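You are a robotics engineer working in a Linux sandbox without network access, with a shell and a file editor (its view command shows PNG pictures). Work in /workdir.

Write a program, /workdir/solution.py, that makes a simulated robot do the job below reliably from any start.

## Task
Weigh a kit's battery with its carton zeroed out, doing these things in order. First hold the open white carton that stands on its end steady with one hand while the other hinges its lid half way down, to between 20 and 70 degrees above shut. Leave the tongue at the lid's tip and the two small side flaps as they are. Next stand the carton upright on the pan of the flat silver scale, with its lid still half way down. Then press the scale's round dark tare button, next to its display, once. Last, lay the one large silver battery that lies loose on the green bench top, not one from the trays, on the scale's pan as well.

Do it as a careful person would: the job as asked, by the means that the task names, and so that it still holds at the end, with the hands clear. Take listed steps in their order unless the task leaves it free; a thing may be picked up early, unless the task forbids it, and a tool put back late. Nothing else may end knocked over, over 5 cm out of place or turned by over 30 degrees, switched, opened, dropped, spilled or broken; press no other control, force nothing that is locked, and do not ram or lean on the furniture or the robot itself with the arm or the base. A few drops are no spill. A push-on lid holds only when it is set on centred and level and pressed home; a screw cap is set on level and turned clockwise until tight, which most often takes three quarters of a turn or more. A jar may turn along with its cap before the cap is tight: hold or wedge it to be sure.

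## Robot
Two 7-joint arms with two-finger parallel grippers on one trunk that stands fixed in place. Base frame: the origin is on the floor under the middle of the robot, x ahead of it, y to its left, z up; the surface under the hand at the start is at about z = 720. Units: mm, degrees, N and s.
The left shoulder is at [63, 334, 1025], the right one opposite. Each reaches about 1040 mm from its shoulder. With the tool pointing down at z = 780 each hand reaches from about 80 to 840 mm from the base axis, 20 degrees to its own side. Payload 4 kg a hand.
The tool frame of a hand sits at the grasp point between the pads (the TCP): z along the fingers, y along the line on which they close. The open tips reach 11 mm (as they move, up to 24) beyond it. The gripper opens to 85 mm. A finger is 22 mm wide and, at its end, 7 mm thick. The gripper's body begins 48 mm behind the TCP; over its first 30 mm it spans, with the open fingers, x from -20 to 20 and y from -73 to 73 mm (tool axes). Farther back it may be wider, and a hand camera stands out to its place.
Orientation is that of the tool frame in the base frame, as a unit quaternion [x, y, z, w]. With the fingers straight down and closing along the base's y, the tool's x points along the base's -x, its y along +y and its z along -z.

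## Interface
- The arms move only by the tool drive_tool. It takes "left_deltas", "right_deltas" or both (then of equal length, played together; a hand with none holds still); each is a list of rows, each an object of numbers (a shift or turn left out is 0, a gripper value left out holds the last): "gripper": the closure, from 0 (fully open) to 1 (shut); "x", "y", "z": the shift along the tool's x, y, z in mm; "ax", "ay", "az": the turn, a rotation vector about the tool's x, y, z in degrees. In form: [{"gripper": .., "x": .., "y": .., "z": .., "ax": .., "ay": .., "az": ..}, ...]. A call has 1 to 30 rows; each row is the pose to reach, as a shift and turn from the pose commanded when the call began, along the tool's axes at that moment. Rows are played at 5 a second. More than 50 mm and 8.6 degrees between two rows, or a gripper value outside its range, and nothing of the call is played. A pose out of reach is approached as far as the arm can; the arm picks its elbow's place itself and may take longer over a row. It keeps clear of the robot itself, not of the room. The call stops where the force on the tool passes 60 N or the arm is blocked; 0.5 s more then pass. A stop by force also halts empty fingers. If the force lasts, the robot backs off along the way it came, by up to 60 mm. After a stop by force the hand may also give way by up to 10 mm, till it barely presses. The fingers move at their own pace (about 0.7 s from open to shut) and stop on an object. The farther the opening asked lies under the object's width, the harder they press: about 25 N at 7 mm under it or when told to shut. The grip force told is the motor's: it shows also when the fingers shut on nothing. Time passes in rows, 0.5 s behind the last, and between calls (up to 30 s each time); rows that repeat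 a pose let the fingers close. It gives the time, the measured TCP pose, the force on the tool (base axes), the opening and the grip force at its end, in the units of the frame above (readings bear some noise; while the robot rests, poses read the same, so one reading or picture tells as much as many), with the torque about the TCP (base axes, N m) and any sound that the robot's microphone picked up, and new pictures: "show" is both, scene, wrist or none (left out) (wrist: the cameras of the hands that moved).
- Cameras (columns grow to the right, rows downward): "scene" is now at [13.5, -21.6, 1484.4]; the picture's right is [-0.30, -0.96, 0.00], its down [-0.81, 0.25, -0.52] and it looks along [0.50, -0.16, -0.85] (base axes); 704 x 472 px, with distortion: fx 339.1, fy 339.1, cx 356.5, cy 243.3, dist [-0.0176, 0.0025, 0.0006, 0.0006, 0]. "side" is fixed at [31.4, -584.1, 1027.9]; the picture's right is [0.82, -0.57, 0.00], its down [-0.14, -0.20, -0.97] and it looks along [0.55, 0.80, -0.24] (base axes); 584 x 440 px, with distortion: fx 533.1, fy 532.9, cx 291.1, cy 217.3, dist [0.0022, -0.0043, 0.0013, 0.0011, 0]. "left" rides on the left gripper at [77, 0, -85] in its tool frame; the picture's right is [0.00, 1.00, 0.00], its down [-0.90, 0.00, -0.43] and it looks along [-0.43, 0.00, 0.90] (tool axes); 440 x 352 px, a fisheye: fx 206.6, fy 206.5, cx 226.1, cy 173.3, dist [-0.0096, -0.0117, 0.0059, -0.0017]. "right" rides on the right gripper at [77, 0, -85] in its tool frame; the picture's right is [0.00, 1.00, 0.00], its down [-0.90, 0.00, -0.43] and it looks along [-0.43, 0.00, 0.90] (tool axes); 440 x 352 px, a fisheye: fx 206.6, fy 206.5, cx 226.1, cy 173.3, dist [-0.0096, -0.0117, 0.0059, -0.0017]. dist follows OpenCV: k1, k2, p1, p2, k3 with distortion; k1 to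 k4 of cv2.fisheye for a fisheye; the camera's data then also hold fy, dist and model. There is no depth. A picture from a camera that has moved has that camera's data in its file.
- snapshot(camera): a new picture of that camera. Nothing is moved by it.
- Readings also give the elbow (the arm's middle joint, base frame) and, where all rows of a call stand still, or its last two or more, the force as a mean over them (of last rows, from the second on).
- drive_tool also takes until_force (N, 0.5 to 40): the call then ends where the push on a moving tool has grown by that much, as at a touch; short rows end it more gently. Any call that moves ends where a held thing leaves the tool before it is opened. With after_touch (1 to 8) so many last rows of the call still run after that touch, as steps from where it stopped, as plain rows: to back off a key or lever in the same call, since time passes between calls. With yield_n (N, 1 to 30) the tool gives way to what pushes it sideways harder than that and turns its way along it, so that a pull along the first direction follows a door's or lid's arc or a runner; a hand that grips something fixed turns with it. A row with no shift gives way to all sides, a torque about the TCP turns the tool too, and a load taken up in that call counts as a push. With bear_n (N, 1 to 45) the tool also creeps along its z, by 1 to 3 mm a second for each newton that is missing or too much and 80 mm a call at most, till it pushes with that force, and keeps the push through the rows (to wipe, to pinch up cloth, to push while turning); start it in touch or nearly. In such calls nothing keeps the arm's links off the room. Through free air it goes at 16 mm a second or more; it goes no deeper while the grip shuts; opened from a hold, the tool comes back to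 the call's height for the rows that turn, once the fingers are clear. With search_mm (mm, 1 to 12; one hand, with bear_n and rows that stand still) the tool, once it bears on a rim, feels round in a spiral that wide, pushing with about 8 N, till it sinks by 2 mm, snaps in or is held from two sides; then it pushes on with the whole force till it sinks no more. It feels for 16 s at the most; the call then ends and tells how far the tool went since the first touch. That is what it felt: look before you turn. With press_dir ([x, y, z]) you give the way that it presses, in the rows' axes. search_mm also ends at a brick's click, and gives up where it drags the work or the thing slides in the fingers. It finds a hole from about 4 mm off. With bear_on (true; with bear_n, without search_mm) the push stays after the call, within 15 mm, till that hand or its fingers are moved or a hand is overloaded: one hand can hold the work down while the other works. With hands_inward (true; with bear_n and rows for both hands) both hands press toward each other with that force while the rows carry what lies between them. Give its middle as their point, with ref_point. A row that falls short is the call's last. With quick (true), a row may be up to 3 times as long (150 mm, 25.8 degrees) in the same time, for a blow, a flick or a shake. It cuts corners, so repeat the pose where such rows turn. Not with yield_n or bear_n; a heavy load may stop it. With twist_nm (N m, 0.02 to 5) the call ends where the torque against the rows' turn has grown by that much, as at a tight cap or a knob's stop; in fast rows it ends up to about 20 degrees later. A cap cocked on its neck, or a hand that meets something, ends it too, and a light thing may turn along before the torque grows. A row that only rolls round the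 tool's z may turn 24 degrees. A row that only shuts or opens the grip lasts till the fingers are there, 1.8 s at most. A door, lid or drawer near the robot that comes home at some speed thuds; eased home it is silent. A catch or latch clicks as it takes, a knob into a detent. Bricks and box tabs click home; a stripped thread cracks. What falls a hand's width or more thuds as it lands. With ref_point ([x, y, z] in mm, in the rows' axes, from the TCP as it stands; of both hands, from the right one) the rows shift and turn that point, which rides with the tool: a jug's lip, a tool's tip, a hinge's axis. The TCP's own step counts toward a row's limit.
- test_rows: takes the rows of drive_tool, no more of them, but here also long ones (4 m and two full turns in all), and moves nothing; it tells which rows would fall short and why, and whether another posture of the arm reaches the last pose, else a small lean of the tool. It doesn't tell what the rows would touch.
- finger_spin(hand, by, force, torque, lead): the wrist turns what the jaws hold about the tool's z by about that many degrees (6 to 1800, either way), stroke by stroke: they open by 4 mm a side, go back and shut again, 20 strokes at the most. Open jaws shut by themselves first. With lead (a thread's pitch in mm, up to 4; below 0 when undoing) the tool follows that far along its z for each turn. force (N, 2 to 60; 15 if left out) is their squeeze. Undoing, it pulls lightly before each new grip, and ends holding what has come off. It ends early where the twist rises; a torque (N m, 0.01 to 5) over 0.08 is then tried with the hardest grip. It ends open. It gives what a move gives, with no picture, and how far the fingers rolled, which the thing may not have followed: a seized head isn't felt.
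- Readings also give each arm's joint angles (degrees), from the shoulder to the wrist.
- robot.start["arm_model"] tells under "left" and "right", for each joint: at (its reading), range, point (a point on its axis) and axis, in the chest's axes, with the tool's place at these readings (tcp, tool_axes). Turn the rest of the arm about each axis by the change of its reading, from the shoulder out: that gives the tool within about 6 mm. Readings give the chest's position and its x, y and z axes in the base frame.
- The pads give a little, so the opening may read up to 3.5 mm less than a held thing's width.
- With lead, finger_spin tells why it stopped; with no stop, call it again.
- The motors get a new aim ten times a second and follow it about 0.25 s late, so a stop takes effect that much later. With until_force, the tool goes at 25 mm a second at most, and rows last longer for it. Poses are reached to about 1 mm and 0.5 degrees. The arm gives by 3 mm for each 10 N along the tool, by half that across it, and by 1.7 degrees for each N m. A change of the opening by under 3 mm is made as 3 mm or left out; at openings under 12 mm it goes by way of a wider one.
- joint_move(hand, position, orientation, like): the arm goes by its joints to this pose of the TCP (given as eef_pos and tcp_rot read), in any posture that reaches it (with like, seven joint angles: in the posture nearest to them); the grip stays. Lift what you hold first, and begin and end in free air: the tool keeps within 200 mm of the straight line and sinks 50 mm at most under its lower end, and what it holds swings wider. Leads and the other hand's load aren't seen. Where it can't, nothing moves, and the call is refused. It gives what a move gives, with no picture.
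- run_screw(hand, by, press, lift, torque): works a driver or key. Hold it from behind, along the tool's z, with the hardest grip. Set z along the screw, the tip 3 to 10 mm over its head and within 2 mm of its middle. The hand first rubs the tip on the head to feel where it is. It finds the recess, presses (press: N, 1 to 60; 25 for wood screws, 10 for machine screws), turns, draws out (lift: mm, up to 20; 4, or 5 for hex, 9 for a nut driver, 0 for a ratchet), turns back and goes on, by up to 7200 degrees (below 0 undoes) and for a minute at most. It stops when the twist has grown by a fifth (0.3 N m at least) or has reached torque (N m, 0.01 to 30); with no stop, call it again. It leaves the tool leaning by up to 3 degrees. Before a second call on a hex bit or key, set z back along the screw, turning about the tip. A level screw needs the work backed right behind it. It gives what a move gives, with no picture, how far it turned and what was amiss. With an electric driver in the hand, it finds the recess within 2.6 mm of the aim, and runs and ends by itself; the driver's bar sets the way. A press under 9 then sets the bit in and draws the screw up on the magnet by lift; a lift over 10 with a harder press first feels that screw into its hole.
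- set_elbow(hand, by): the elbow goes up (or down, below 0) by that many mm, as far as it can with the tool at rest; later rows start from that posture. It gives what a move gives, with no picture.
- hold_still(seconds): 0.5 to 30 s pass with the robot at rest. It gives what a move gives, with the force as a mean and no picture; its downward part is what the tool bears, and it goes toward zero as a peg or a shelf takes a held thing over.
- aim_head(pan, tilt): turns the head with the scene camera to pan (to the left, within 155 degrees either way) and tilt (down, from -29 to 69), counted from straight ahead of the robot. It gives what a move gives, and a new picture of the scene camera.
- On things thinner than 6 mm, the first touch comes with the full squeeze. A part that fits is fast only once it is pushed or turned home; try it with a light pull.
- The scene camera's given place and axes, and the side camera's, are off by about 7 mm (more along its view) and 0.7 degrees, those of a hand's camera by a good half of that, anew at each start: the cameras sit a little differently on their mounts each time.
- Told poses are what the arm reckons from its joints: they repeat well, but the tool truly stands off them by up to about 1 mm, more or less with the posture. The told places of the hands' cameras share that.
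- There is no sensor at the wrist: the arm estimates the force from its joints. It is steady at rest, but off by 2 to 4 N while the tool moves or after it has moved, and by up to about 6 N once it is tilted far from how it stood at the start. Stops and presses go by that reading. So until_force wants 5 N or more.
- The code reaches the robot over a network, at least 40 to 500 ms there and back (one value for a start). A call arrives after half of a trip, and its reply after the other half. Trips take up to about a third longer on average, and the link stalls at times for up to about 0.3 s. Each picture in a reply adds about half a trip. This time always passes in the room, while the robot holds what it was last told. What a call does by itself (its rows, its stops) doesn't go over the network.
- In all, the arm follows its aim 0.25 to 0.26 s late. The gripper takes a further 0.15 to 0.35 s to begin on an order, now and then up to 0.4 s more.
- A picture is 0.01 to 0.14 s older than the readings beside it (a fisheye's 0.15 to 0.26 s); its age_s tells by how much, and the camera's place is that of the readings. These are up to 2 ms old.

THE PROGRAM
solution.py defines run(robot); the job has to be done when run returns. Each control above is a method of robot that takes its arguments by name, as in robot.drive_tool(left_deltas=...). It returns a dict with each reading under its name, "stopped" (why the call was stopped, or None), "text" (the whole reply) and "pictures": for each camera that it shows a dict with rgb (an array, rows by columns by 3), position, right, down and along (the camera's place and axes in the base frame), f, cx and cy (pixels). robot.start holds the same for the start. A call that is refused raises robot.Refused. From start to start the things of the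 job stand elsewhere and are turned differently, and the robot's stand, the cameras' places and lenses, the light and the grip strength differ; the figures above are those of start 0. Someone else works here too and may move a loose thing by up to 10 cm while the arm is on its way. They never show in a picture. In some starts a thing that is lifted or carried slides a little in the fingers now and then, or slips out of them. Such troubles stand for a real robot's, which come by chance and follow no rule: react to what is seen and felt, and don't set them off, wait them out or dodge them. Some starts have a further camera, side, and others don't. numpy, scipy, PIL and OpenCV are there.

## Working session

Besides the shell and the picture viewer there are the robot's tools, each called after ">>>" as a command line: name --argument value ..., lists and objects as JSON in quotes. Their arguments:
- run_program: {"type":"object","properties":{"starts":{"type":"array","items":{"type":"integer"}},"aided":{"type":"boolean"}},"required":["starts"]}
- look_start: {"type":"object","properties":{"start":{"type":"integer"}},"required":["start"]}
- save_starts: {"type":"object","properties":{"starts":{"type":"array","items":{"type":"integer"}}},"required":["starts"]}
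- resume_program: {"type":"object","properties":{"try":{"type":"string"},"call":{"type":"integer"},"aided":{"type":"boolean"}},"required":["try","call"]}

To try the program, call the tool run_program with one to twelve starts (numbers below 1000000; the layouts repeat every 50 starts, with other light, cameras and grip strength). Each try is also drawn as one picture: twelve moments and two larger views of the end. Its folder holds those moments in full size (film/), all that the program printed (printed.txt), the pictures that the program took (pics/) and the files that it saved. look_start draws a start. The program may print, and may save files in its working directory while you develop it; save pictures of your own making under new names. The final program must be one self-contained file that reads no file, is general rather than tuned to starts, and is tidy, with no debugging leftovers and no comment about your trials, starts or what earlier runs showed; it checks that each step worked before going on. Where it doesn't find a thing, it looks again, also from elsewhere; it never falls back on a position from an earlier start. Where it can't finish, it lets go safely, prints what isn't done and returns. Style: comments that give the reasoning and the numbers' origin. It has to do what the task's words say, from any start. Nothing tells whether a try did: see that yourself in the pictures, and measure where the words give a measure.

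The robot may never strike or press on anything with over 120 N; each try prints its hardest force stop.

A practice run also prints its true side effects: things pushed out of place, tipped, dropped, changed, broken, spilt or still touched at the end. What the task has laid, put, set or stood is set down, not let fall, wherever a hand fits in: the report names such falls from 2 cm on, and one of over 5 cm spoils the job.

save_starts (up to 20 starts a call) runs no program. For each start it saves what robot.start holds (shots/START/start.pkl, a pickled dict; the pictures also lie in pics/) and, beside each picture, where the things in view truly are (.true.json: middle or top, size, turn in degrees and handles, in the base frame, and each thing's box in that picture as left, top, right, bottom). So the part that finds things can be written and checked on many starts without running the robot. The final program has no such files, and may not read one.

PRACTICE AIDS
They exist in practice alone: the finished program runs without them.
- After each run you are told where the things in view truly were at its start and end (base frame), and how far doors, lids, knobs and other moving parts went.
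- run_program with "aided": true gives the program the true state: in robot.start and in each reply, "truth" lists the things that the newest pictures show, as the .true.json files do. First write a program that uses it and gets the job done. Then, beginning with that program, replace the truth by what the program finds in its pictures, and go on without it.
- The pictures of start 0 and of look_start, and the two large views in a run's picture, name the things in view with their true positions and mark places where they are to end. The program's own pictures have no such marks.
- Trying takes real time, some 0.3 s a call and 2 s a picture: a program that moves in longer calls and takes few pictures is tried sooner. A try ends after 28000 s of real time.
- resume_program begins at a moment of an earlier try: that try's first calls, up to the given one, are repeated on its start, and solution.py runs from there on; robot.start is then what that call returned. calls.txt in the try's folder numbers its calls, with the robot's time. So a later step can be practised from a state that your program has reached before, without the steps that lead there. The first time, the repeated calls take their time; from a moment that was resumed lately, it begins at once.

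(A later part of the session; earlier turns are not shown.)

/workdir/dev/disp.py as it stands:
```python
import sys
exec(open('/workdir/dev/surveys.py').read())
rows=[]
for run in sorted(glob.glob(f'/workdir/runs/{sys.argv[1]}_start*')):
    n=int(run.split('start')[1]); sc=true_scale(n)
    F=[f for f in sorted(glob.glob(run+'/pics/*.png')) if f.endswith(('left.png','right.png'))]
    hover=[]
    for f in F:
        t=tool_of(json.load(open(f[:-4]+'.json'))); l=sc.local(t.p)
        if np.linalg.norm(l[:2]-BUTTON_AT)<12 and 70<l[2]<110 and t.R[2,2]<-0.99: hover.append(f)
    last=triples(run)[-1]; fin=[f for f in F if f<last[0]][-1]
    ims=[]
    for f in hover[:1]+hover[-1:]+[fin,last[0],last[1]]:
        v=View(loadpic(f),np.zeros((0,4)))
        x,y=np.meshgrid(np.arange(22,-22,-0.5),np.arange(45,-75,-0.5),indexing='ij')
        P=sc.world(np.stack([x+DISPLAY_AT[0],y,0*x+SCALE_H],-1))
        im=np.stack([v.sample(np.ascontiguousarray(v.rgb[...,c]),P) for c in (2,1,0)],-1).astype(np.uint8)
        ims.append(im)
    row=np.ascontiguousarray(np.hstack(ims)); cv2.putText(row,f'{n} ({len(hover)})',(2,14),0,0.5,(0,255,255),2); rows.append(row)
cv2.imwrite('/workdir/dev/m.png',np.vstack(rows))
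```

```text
truly, at the start (base frame, mm): bar-marked carton middle [498.0, 203.0, 769.0], turned 79.0 degrees; bar-marked carton lid middle [483.0, 206.0, 827.0], turned to 118.0 degrees (shut 0.0, open 150.0); packing scale pan top [718.0, 230.0, 738.0], turned -90.0 degrees; packing scale tare button middle [614.0, 175.0, 739.0], slid to -0.0 (shut 0.0, open 2.0); large battery middle [351.0, -197.0, 724.0], turned -108.0 degrees; bar-marked carton plain-side flap middle [502.0, 235.0, 824.0], turned to 100.0 degrees (shut 0.0, open 120.0); bar-marked carton tongue middle [475.0, 208.0, 841.0], turned to 106.0 degrees (shut 18.0, open 108.0); bar-marked carton seam-side flap middle [490.0, 172.0, 824.0], turned to 100.0 degrees (shut 0.0, open 120.0); sealed kit carton middle [630.0, 450.0, 731.0], turned 170.0 degrees; packing scale middle [700.0, 230.0, 729.0], turned -90.0 degrees; sealed kit carton middle [620.0, 580.0, 731.0], turned -175.0 degrees; rubber stamp middle [630.0, 70.0, 759.0], turned 95.0 degrees; kit tub lid middle [660.0, -235.0, 826.0], turned 90.0 degrees; black parts bag middle [818.0, 531.0, 742.0]; tester power switch middle [455.0, 747.0, 768.0], slid to -0.0 (shut 0.0, open 12.0)
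truly, at the end (base frame, mm): bar-marked carton middle [754.0, 251.0, 787.0], turned 108.0 degrees; bar-marked carton lid middle [750.0, 249.0, 843.0], turned to 48.3 degrees (shut 0.0, open 150.0); packing scale pan top [718.0, 230.0, 738.0], turned -90.0 degrees; packing scale tare button middle [614.0, 175.0, 739.0], slid to -0.0 (shut 0.0, open 2.0); large battery middle [705.0, 177.0, 742.0], turned 0.0 degrees; kit tub lid middle [660.0, -235.0, 826.0], turned 90.0 degrees; clear kit tub middle [660.0, -235.0, 770.0], turned 90.0 degrees
truly, parts that move: bar-marked carton lid turns from 0 (shut) to 150 (open) degrees: 118 at the start, 46.6 to 118 on the way, 48.3 at the end; packing scale tare button slides from 0 (shut) to 2 (open) mm: -0 at the start, -0 to -0 on the way, -0 at the end; bar-marked carton plain-side flap turns from 0 (shut) to 120 (open) degrees: 100 at the start, 99.2 to 100 on the way, 99.2 at the end; bar-marked carton tongue turns from 18 (shut) to 108 (open) degrees: 106 at the start, 106 to 106.1 on the way, 106.1 at the end; bar-marked carton seam-side flap turns from 0 (shut) to 120 (open) degrees: 100 at the start, 99.2 to 100 on the way, 99.2 at the end; tester power switch slides from 0 (shut) to 12 (open) mm: -0 at the start, -0 to -0 on the way, -0 at the end; test key slides from 0 (shut) to 4 (open) mm: -0 at the start, -0 to -0 on the way, -0 at the end
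Trouble: the battery slipped out of the fingers.
Trouble: the battery slipped out of the fingers.
Trouble: the battery slipped out of the fingers.
Trouble: the battery slipped out of the fingers.
Done: the carton stands on the pan with its lid at about 48 degrees, the scale is tared and the battery lies on the pan.

start 420: the program ran to its end; ended at 292 s after 196 calls; force stops 0; side effects: none; picture: runs/033_start420/film.png
truly, at the start (base frame, mm): bar-marked carton middle [384.0, 20.0, 769.0], turned 116.0 degrees; bar-marked carton lid middle [370.0, 13.0, 827.0], turned to 118.0 degrees (shut 0.0, open 150.0); packing scale pan top [618.0, 130.0, 738.0], turned -90.0 degrees; packing scale tare button middle [514.0, 75.0, 739.0], slid to -0.0 (shut 0.0, open 2.0); large battery middle [330.0, -115.0, 724.0], turned -92.0 degrees; bar-marked carton plain-side flap middle [368.0, 48.0, 824.0], turned to 100.0 degrees (shut 0.0, open 120.0); bar-marked carton seam-side flap middle [396.0, -10.0, 824.0], turned to 100.0 degrees (shut 0.0, open 120.0); bar-marked carton tongue middle [363.0, 10.0, 841.0], turned to 106.0 degrees (shut 18.0, open 108.0); sealed kit carton middle [530.0, 350.0, 731.0], turned 170.0 degrees; packing scale middle [600.0, 130.0, 729.0], turned -90.0 degrees; rubber stamp middle [530.0, -30.0, 759.0], turned 95.0 degrees; sealed kit carton middle [520.0, 480.0, 731.0], turned -175.0 degrees; kit tub lid middle [560.0, -335.0, 826.0], turned 90.0 degrees; ink pad middle [580.0, -150.0, 728.0], turned 90.0 degrees; black parts bag middle [718.0, 431.0, 742.0]; clear kit tub middle [560.0, -335.0, 770.0], turned 90.0 degrees
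truly, at the end (base frame, mm): bar-marked carton middle [647.0, 160.0, 787.0], turned 56.0 degrees; bar-marked carton lid middle [644.0, 163.0, 843.0], turned to 45.7 degrees (shut 0.0, open 150.0); packing scale pan top [618.0, 130.0, 738.0], turned -90.0 degrees; packing scale tare button middle [514.0, 75.0, 739.0], slid to -0.0 (shut 0.0, open 2.0); large battery middle [588.0, 128.0, 742.0], turned 75.0 degrees; kit tub lid middle [560.0, -335.0, 826.0], turned 90.0 degrees; sealed kit carton middle [530.0, 350.0, 731.0], turned 170.0 degrees; clear kit tub middle [560.0, -335.0, 770.0], turned 90.0 degrees; sealed kit carton middle [520.0, 480.0, 731.0], turned -175.0 degrees; bar-marked carton plain-side flap middle [664.0, 188.0, 842.0], turned to 99.2 degrees (shut 0.0, open 120.0); bar-marked carton seam-side flap middle [628.0, 135.0, 842.0], turned to 99.2 degrees (shut 0.0, open 120.0); bar-marked carton tongue middle [653.0, 156.0, 854.0], turned to 106.2 degrees (shut 18.0, open 108.0); ink pad middle [580.0, -150.0, 728.0], turned 90.0 degrees; rubber stamp middle [530.0, -30.0, 759.0], turned 95.0 degrees; packing scale middle [600.0, 130.0, 729.0], turned -90.0 degrees; tester power switch middle [355.0, 647.0, 768.0], slid to -0.0 (shut 0.0, open 12.0)
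truly, parts that move: bar-marked carton lid turns from 0 (shut) to 150 (open) degrees: 118 at the start, 43.7 to 118 on the way, 45.7 at the end; packing scale tare button slides from 0 (shut) to 2 (open) mm: -0 at the start, -0 to -0 on the way, -0 at the end; bar-marked carton plain-side flap turns from 0 (shut) to 120 (open) degrees: 100 at the start, 99.2 to 100 on the way, 99.2 at the end; bar-marked carton seam-side flap turns from 0 (shut) to 120 (open) degrees: 100 at the start, 99.2 to 100 on the way, 99.2 at the end; bar-marked carton tongue turns from 18 (shut) to 108 (open) degrees: 106 at the start, 106 to 106.2 on the way, 106.2 at the end; tester power switch slides from 0 (shut) to 12 (open) mm: -0 at the start, -0 to -0 on the way, -0 at the end; test key slides from 0 (shut) to 4 (open) mm: -0 at the start, -0 to -0 on the way, -0 at the end; ring-marked carton seam-side flap turns from 0 (shut) to 120 (open) degrees: 92 at the start, 92 to 92 on the way, 92 at the end
Trouble: the battery slipped out of the fingers.
Done: the carton stands on the pan with its lid at about 44 degrees, the scale is tared and the battery lies on the pan.

start 432: the program ran to its end; ended at 248 s after 167 calls; force stops 0; side effects: none; picture: runs/033_start432/film.png
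truly, at the start (base frame, mm): bar-marked carton middle [402.0, 56.0, 769.0], turned 14.0 degrees; bar-marked carton lid middle [398.0, 71.0, 827.0], turned to 118.0 degrees (shut 0.0, open 150.0); packing scale pan top [618.0, 130.0, 738.0], turned -90.0 degrees; packing scale tare button middle [514.0, 75.0, 739.0], slid to -0.0 (shut 0.0, open 2.0); large battery middle [277.0, -36.0, 724.0], turned 2.0 degrees; rubber stamp middle [530.0, -30.0, 759.0], turned 95.0 degrees; bar-marked carton plain-side flap middle [433.0, 66.0, 824.0], turned to 100.0 degrees (shut 0.0, open 120.0); ink pad middle [580.0, -150.0, 728.0], turned 90.0 degrees; bar-marked carton tongue middle [396.0, 78.0, 841.0], turned to 106.0 degrees (shut 18.0, open 108.0); bar-marked carton seam-side flap middle [370.0, 50.0, 824.0], turned to 100.0 degrees (shut 0.0, open 120.0); kit tub lid middle [560.0, -335.0, 826.0], turned 90.0 degrees; clear kit tub middle [560.0, -335.0, 770.0], turned 90.0 degrees; sealed kit carton middle [530.0, 350.0, 731.0], turned 170.0 degrees; parts scoop middle [720.0, -15.0, 741.0], turned -175.0 degrees; lot card middle [750.0, -150.0, 720.0], turned 99.0 degrees; packing scale middle [600.0, 130.0, 729.0], turned -90.0 degrees
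truly, at the end (base frame, mm): bar-marked carton middle [642.0, 179.0, 787.0], turned -1.0 degrees; bar-marked carton lid middle [642.0, 183.0, 843.0], turned to 47.8 degrees (shut 0.0, open 150.0); packing scale pan top [618.0, 130.0, 738.0], turned -90.0 degrees; packing scale tare button middle [514.0, 75.0, 739.0], slid to -0.0 (shut 0.0, open 2.0); large battery middle [607.0, 80.0, 742.0], turned 0.0 degrees; kit tub lid middle [560.0, -335.0, 826.0], turned 90.0 degrees; sealed kit carton middle [530.0, 350.0, 731.0], turned 170.0 degrees; clear kit tub middle [560.0, -335.0, 770.0], turned 90.0 degrees; bar-marked carton tongue middle [642.0, 172.0, 855.0], turned to 106.2 degrees (shut 18.0, open 108.0); sealed kit carton middle [520.0, 480.0, 731.0], turned -175.0 degrees; ink pad middle [580.0, -150.0, 728.0], turned 90.0 degrees; rubber stamp middle [530.0, -30.0, 759.0], turned 95.0 degrees; packing scale middle [600.0, 130.0, 729.0], turned -90.0 degrees; tester power switch middle [355.0, 647.0, 768.0], slid to -0.0 (shut 0.0, open 12.0); black parts bag middle [718.0, 431.0, 742.0]; test key middle [354.0, 702.0, 765.0], slid to -0.0 (shut 0.0, open 4.0)
truly, parts that move: bar-marked carton lid turns from 0 (shut) to 150 (open) degrees: 118 at the start, 45.5 to 118 on the way, 47.8 at the end; packing scale tare button slides from 0 (shut) to 2 (open) mm: -0 at the start, -0 to -0 on the way, -0 at the end; bar-marked carton plain-side flap turns from 0 (shut) to 120 (open) degrees: 100 at the start, 99.1 to 100 on the way, 99.1 at the end; bar-marked carton tongue turns from 18 (shut) to 108 (open) degrees: 106 at the start, 106 to 106.2 on the way, 106.2 at the end; bar-marked carton seam-side flap turns from 0 (shut) to 120 (open) degrees: 100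 at the start, 99.1 to 100 on the way, 99.1 at the end; tester power switch slides from 0 (shut) to 12 (open) mm: -0 at the start, -0 to -0 on the way, -0 at the end; test key slides from 0 (shut) to 4 (open) mm: -0 at the start, -0 to -0 on the way, -0 at the end; add key slides from 0 (shut) to 4 (open) mm: -0 at the start, -0 to -0 on the way, -0 at the end
Done: the carton stands on the pan with its lid at about 48 degrees, the scale is tared and the battery lies on the pan.

start 435: the program ran to its end; ended at 243 s after 180 calls; force stops 0; side effects: none; picture: runs/033_start435/film.png
truly, at the start (base frame, mm): bar-marked carton middle [422.0, 113.0, 769.0], turned 144.0 degrees; bar-marked carton lid middle [413.0, 100.0, 827.0], turned to 118.0 degrees (shut 0.0, open 150.0); packing scale pan top [618.0, 130.0, 738.0], turned -90.0 degrees; packing scale tare button middle [514.0, 75.0, 739.0], slid to -0.0 (shut 0.0, open 2.0); large battery middle [315.0, 71.0, 724.0], turned 58.0 degrees; bar-marked carton tongue middle [409.0, 94.0, 841.0], turned to 106.0 degrees (shut 18.0, open 108.0); bar-marked carton seam-side flap middle [447.0, 93.0, 824.0], turned to 100.0 degrees (shut 0.0, open 120.0); bar-marked carton plain-side flap middle [395.0, 130.0, 824.0], turned to 100.0 degrees (shut 0.0, open 120.0); rubber stamp middle [530.0, -30.0, 759.0], turned 95.0 degrees; sealed kit carton middle [530.0, 350.0, 731.0], turned 170.0 degrees; sealed kit carton middle [520.0, 480.0, 731.0], turned -175.0 degrees; ink pad middle [580.0, -150.0, 728.0], turned 90.0 degrees; packing scale middle [600.0, 130.0, 729.0], turned -90.0 degrees; kit tub lid middle [560.0, -335.0, 826.0], turned 90.0 degrees; parts scoop middle [720.0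, -15.0, 741.0], turned -175.0 degrees; black parts bag middle [718.0, 431.0, 742.0]
truly, at the end (base frame, mm): bar-marked carton middle [644.0, 170.0, 787.0], turned 10.0 degrees; bar-marked carton lid middle [643.0, 175.0, 844.0], turned to 50.7 degrees (shut 0.0, open 150.0); packing scale pan top [618.0, 130.0, 738.0], turned -90.0 degrees; packing scale tare button middle [514.0, 75.0, 739.0], slid to -0.0 (shut 0.0, open 2.0); large battery middle [578.0, 122.0, 742.0], turned 90.0 degrees; kit tub lid middle [560.0, -335.0, 826.0], turned 90.0 degrees; sealed kit carton middle [530.0, 350.0, 731.0], turned 170.0 degrees; clear kit tub middle [560.0, -335.0, 770.0], turned 90.0 degrees; bar-marked carton seam-side flap middle [612.0, 167.0, 842.0], turned to 99.0 degrees (shut 0.0, open 120.0); bar-marked carton tongue middle [645.0, 165.0, 856.0], turned to 106.2 degrees (shut 18.0, open 108.0); sealed kit carton middle [520.0, 480.0, 731.0], turned -175.0 degrees; ink pad middle [580.0, -150.0, 728.0], turned 90.0 degrees; rubber stamp middle [530.0, -30.0, 759.0], turned 95.0 degrees; packing scale middle [600.0, 130.0, 729.0], turned -90.0 degrees; tester power switch middle [355.0, 647.0, 768.0], slid to -0.0 (shut 0.0, open 12.0); black parts bag middle [718.0, 431.0, 742.0]
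truly, parts that move: bar-marked carton lid turns from 0 (shut) to 150 (open) degrees: 118 at the start, 48.6 to 118 on the way, 50.7 at the end; packing scale tare button slides from 0 (shut) to 2 (open) mm: -0 at the start, -0 to -0 on the way, -0 at the end; bar-marked carton tongue turns from 18 (shut) to 108 (open) degrees: 106 at the start, 106 to 106.2 on the way, 106.2 at the end; bar-marked carton seam-side flap turns from 0 (shut) to 120 (open) degrees: 100 at the start, 99 to 100 on the way, 99 at the end; bar-marked carton plain-side flap turns from 0 (shut) to 120 (open) degrees: 100 at the start, 99 to 100 on the way, 99 at the end; tester power switch slides from 0 (shut) to 12 (open) mm: -0 at the start, -0 to -0 on the way, -0 at the end; test key slides from 0 (shut) to 4 (open) mm: -0 at the start, -0 to -0 on the way, -0 at the end; add key slides from 0 (shut) to 4 (open) mm: -0 at the start, -0 to -0 on the way, -0 at the end
Done: the carton stands on the pan with its lid at about 50 degrees, the scale is tared and the battery lies on the pan.

start 441: the program ran to its end; ended at 241 s after 188 calls; force stops 0; side effects: none; picture: runs/033_start441/film.png
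truly, at the start (base frame, mm): bar-marked carton middle [413.0, 89.0, 769.0], turned 150.0 degrees; bar-marked carton lid middle [405.0, 76.0, 827.0], turned to 118.0 degrees (shut 0.0, open 150.0); packing scale pan top [668.0, 180.0, 738.0], turned -90.0 degrees; packing scale tare button middle [564.0, 125.0, 739.0], slid to -0.0 (shut 0.0, open 2.0); large battery middle [368.0, -111.0, 724.0], turned -75.0 degrees; bar-marked carton seam-side flap middle [440.0, 71.0, 824.0], turned to 100.0 degrees (shut 0.0, open 120.0); bar-marked carton tongue middle [401.0, 69.0, 841.0], turned to 106.0 degrees (shut 18.0, open 108.0); kit tub lid middle [610.0, -285.0, 826.0], turned 90.0 degrees; rubber stamp middle [580.0, 20.0, 759.0], turned 95.0 degrees; bar-marked carton plain-side flap middle [384.0, 104.0, 824.0], turned to 100.0 degrees (shut 0.0, open 120.0); ink pad middle [630.0, -100.0, 728.0], turned 90.0 degrees; clear kit tub middle [610.0, -285.0, 770.0], turned 90.0 degrees; sealed kit carton middle [580.0, 400.0, 731.0], turned 170.0 degrees; packing scale middle [650.0, 180.0, 729.0], turned -90.0 degrees; parts scoop middle [770.0, 35.0, 741.0], turned -175.0 degrees; lot card middle [800.0, -100.0, 720.0], turned 99.0 degrees
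truly, at the end (base frame, mm): bar-marked carton middle [692.0, 223.0, 787.0], turned -172.0 degrees; bar-marked carton lid middle [692.0, 219.0, 843.0], turned to 45.9 degrees (shut 0.0, open 150.0); packing scale pan top [668.0, 180.0, 738.0], turned -90.0 degrees; packing scale tare button middle [564.0, 125.0, 739.0], slid to -0.0 (shut 0.0, open 2.0); large battery middle [620.0, 184.0, 742.0], turned 91.0 degrees; kit tub lid middle [610.0, -285.0, 826.0], turned 90.0 degrees; clear kit tub middle [610.0, -285.0, 770.0], turned 90.0 degrees; bar-marked carton plain-side flap middle [660.0, 216.0, 842.0], turned to 99.1 degrees (shut 0.0, open 120.0); sealed kit carton middle [580.0, 400.0, 731.0], turned 170.0 degrees; bar-marked carton tongue middle [691.0, 230.0, 854.0], turned to 106.2 degrees (shut 18.0, open 108.0); bar-marked carton seam-side flap middle [724.0, 226.0, 842.0], turned to 99.1 degrees (shut 0.0, open 120.0); sealed kit carton middle [570.0, 530.0, 731.0], turned -175.0 degrees; ink pad middle [630.0, -100.0, 728.0], turned 90.0 degrees; packing scale middle [650.0, 180.0, 729.0], turned -90.0 degrees; rubber stamp middle [580.0, 20.0, 759.0], turned 95.0 degrees; tester power switch middle [405.0, 697.0, 768.0], slid to -0.0 (shut 0.0, open 12.0)
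truly, parts that move: bar-marked carton lid turns from 0 (shut) to 150 (open) degrees: 118 at the start, 43.5 to 118 on the way, 45.9 at the end; packing scale tare button slides from 0 (shut) to 2 (open) mm: -0 at the start, -0 to -0 on the way, -0 at the end; bar-marked carton seam-side flap turns from 0 (shut) to 120 (open) degrees: 100 at the start, 99.1 to 100 on the way, 99.1 at the end; bar-marked carton tongue turns from 18 (shut) to 108 (open) degrees: 106 at the start, 106 to 106.2 on the way, 106.2 at the end; bar-marked carton plain-side flap turns from 0 (shut) to 120 (open) degrees: 100 at the start, 99.1 to 100 on the way, 99.1 at the end; tester power switch slides from 0 (shut) to 12 (open) mm: -0 at the start, -0 to -0 on the way, -0 at the end
Done: the carton stands on the pan with its lid at about 42 degrees, the scale is tared and the battery lies on the pan.

start 446: the program ran to its end; ended at 211 s after 156 calls; force stops 0; side effects: none; picture: runs/033_start446/film.png
truly, at the start (base frame, mm): bar-marked carton middle [412.0, 112.0, 769.0], turned 132.0 degrees; bar-marked carton lid middle [400.0, 102.0, 827.0], turned to 118.0 degrees (shut 0.0, open 150.0); packing scale pan top [618.0, 130.0, 738.0], turned -90.0 degrees; packing scale tare button middle [514.0, 75.0, 739.0], slid to -0.0 (shut 0.0, open 2.0); large battery middle [382.0, -26.0, 724.0], turned 149.0 degrees; sealed kit carton middle [530.0, 350.0, 731.0], turned 170.0 degrees; bar-marked carton plain-side flap middle [389.0, 135.0, 824.0], turned to 100.0 degrees (shut 0.0, open 120.0); sealed kit carton middle [520.0, 480.0, 731.0], turned -175.0 degrees; bar-marked carton tongue middle [395.0, 97.0, 841.0], turned to 106.0 degrees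 (shut 18.0, open 108.0); bar-marked carton seam-side flap middle [432.0, 87.0, 824.0], turned to 100.0 degrees (shut 0.0, open 120.0); black parts bag middle [718.0, 431.0, 742.0]; packing scale middle [600.0, 130.0, 729.0], turned -90.0 degrees; rubber stamp middle [530.0, -30.0, 759.0], turned 95.0 degrees; kit tub lid middle [560.0, -335.0, 826.0], turned 90.0 degrees; ink pad middle [580.0, -150.0, 728.0], turned 90.0 degrees; clear kit tub middle [560.0, -335.0, 770.0], turned 90.0 degrees
truly, at the end (base frame, mm): bar-marked carton middle [644.0, 160.0, 787.0], turned -153.0 degrees; bar-marked carton lid middle [646.0, 156.0, 843.0], turned to 47.1 degrees (shut 0.0, open 150.0); packing scale pan top [618.0, 130.0, 738.0], turned -90.0 degrees; packing scale tare button middle [514.0, 75.0, 739.0], slid to -0.0 (shut 0.0, open 2.0); large battery middle [577.0, 117.0, 742.0], turned 90.0 degrees; kit tub lid middle [560.0, -335.0, 826.0], turned 90.0 degrees; sealed kit carton middle [530.0, 350.0, 731.0], turned 170.0 degrees; clear kit tub middle [560.0, -335.0, 770.0], turned 90.0 degrees; bar-marked carton tongue middle [641.0, 166.0, 855.0], turned to 106.1 degrees (shut 18.0, open 108.0); bar-marked carton plain-side flap middle [616.0, 144.0, 842.0], turned to 99.3 degrees (shut 0.0, open 120.0); sealed kit carton middle [520.0, 480.0, 731.0], turned -175.0 degrees; ink pad middle [580.0, -150.0, 728.0], turned 90.0 degrees; rubber stamp middle [530.0, -30.0, 759.0], turned 95.0 degrees; bar-marked carton seam-side flap middle [673.0, 173.0, 842.0], turned to 99.3 degrees (shut 0.0, open 120.0); packing scale middle [600.0, 130.0, 729.0], turned -90.0 degrees; tester power switch middle [355.0, 647.0, 768.0], slid to -0.0 (shut 0.0, open 12.0)
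truly, parts that move: bar-marked carton lid turns from 0 (shut) to 150 (open) degrees: 118 at the start, 45.6 to 118 on the way, 47.1 at the end; packing scale tare button slides from 0 (shut) to 2 (open) mm: -0 at the start, -0 to -0 on the way, -0 at the end; bar-marked carton plain-side flap turns from 0 (shut) to 120 (open) degrees: 100 at the start, 99.3 to 100 on the way, 99.3 at the end; bar-marked carton tongue turns from 18 (shut) to 108 (open) degrees: 106 at the start, 106 to 106.1 on the way, 106.1 at the end; bar-marked carton seam-side flap turns from 0 (shut) to 120 (open) degrees: 100 at the start, 99.3 to 100 on the way, 99.3 at the end; tester power switch slides from 0 (shut) to 12 (open) mm: -0 at the start, -0 to -0 on the way, -0 at the end; test key slides from 0 (shut) to 4 (open) mm: -0 at the start, -0 to -0 on the way, -0 at the end; add key slides from 0 (shut) to 4 (open) mm: -0 at the start, -0 to -0 on the way, -0 at the end
Done: the carton stands on the pan with its lid at about 40 degrees, the scale is tared and the battery lies on the pan.
```

```bash
cd /workdir; md5sum solution.py; wc -l solution.py; python dev/disp.py 033; ls -la dev/m.png
```

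```text
65b3043270bf753cf6c0715380852f1d  solution.py
1964 solution.py
-rw-r--r-- 1 agent agent 1398868 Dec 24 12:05 dev/m.png
```

View /workdir/dev/m.png

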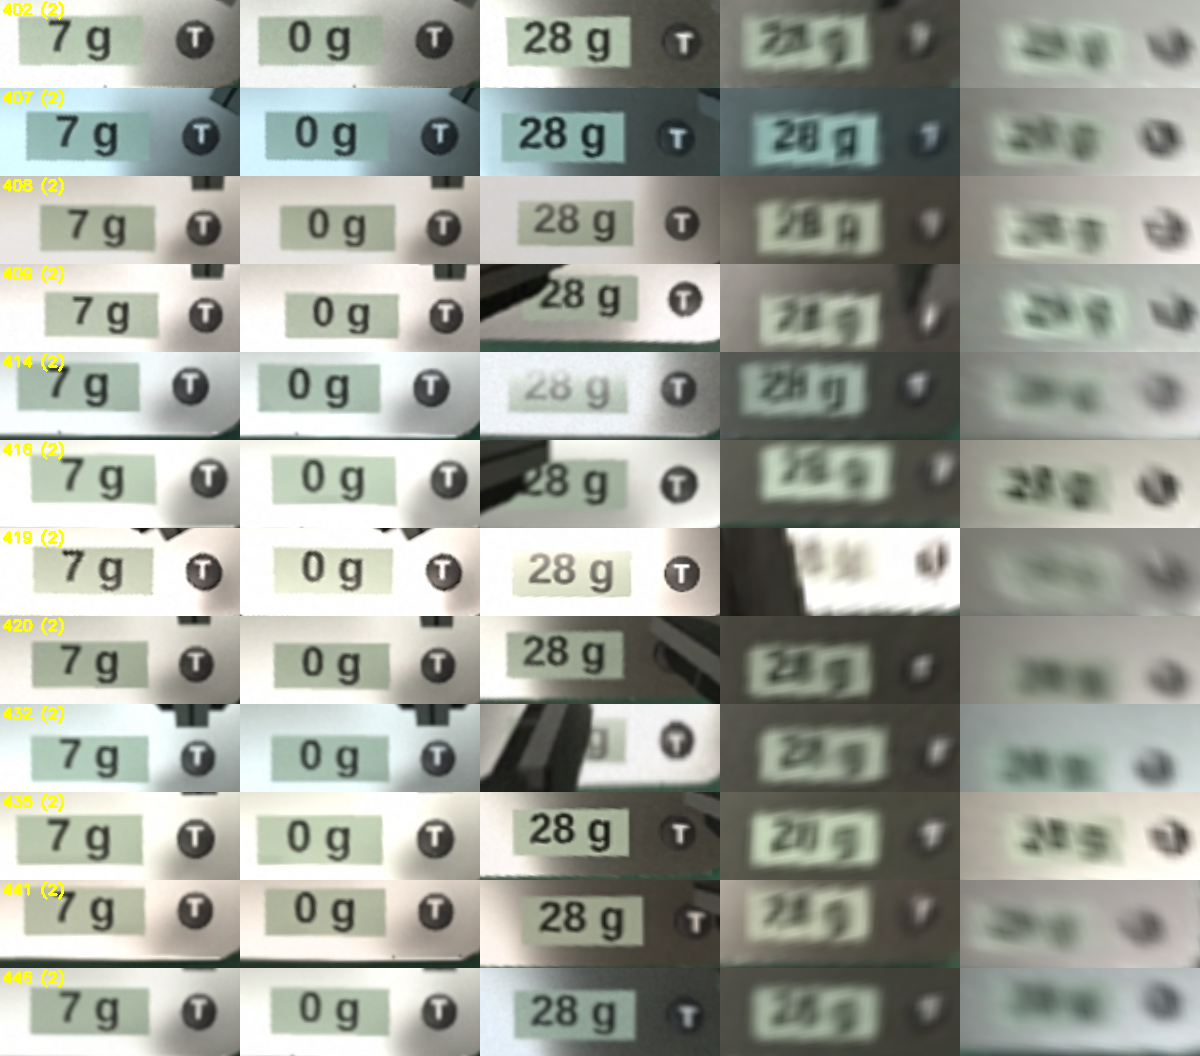

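```bash
cd /workdir; cat dev/disp.py; grep -nE "open\(|truth|pickle|imwrite|\.save\(" solution.py | head; sed -n 1,40p solution.py
```

```text
import sys
exec(open('/workdir/dev/surveys.py').read())
rows=[]
for run in sorted(glob.glob(f'/workdir/runs/{sys.argv[1]}_start*')):
    n=int(run.split('start')[1]); sc=true_scale(n)
    F=[f for f in sorted(glob.glob(run+'/pics/*.png')) if f.endswith(('left.png','right.png'))]
    hover=[]
    for f in F:
        t=tool_of(json.load(open(f[:-4]+'.json'))); l=sc.local(t.p)
        if np.linalg.norm(l[:2]-BUTTON_AT)<12 and 70<l[2]<110 and t.R[2,2]<-0.99: hover.append(f)
    last=triples(run)[-1]; fin=[f for f in F if f<last[0]][-1]
    ims=[]
    for f in hover[:1]+hover[-1:]+[fin,last[0],last[1]]:
        v=View(loadpic(f),np.zeros((0,4)))
        x,y=np.meshgrid(np.arange(22,-22,-0.5),np.arange(45,-75,-0.5),indexing='ij')
        P=sc.world(np.stack([x+DISPLAY_AT[0],y,0*x+SCALE_H],-1))
        im=np.stack([v.sample(np.ascontiguousarray(v.rgb[...,c]),P) for c in (2,1,0)],-1).astype(np.uint8)
        ims.append(im)
    row=np.ascontiguousarray(np.hstack(ims)); cv2.putText(row,f'{n} ({len(hover)})',(2,14),0,0.5,(0,255,255),2); rows.append(row)
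cv2.imwrite('/workdir/dev/m.png',np.vstack(rows))
"""Weigh a kit's battery with its carton zeroed out.

One hand grips the carton's body, the shut fingers of the other push the lid half way
down, and the first hand stands the carton on the pan. Then the tare button is pressed
and the battery is laid beside the carton. Things are found by fitting their outlines to
the pictures, and are looked at again just before they are touched and while they are
carried. Ways are chosen by a cost, which adds up how near they come to the joints' limits,
to the other arm and to the things around. The battery is called the cell here.
Units are mm, degrees and N, in the base frame unless said otherwise.
"""
import math
from contextlib import suppress
from typing import NamedTuple

import cv2
import numpy as np
from scipy import ndimage
from scipy.spatial.transform import Rotation, Slerp

HANDS = ("left", "right")
CAMERAS = (*HANDS, "scene")
UP = np.array([0.0, 0.0, 1.0])
BENCH_Z = 720.0          # from the robot's description; descents onto it are force-guarded

# Sizes of the things, as measured on them.
CARTON_W, CARTON_D, CARTON_H = 62.0, 22.0, 98.0
LID_LENGTH, TONGUE_LENGTH = 21.0, 12.0       # the tongue carries on in the lid's plane
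LID_OPEN = 118.0         # the open lid leans back by this much from shut
FLAP_LENGTH, FLAP_LEAN = 13.0, 10.0
SCALE_L, SCALE_W, SCALE_H, SCALE_CORNER = 220.0, 170.0, 18.0, 18.0
# Places on the scale from its middle: x points away from the display, y to the left.
PAN_MIDDLE, PAN_HALF = np.array([18.0, 0.0]), np.array([70.0, 73.0])
BUTTON_AT, BUTTON_RADIUS, BUTTON_RISE = np.array([-86.0, -55.0]), 9.0, 3.0
DISPLAY_AT, DISPLAY_HALF = np.array([-86.0, 0.0]), np.array([12.0, 30.0])
CELL_L, CELL_W, CELL_H = 62.0, 29.0, 9.0     # the battery's body
CELL_TAPE = 6.0          # yellow tape covers this much of one end
CELL_LEAD = 32.0         # wire and plug stand out this far from the taped end
PAN_Z = BENCH_Z + SCALE_H

TIP = 24.0               # nearly shut fingertips reach this far beyond the TCP
```

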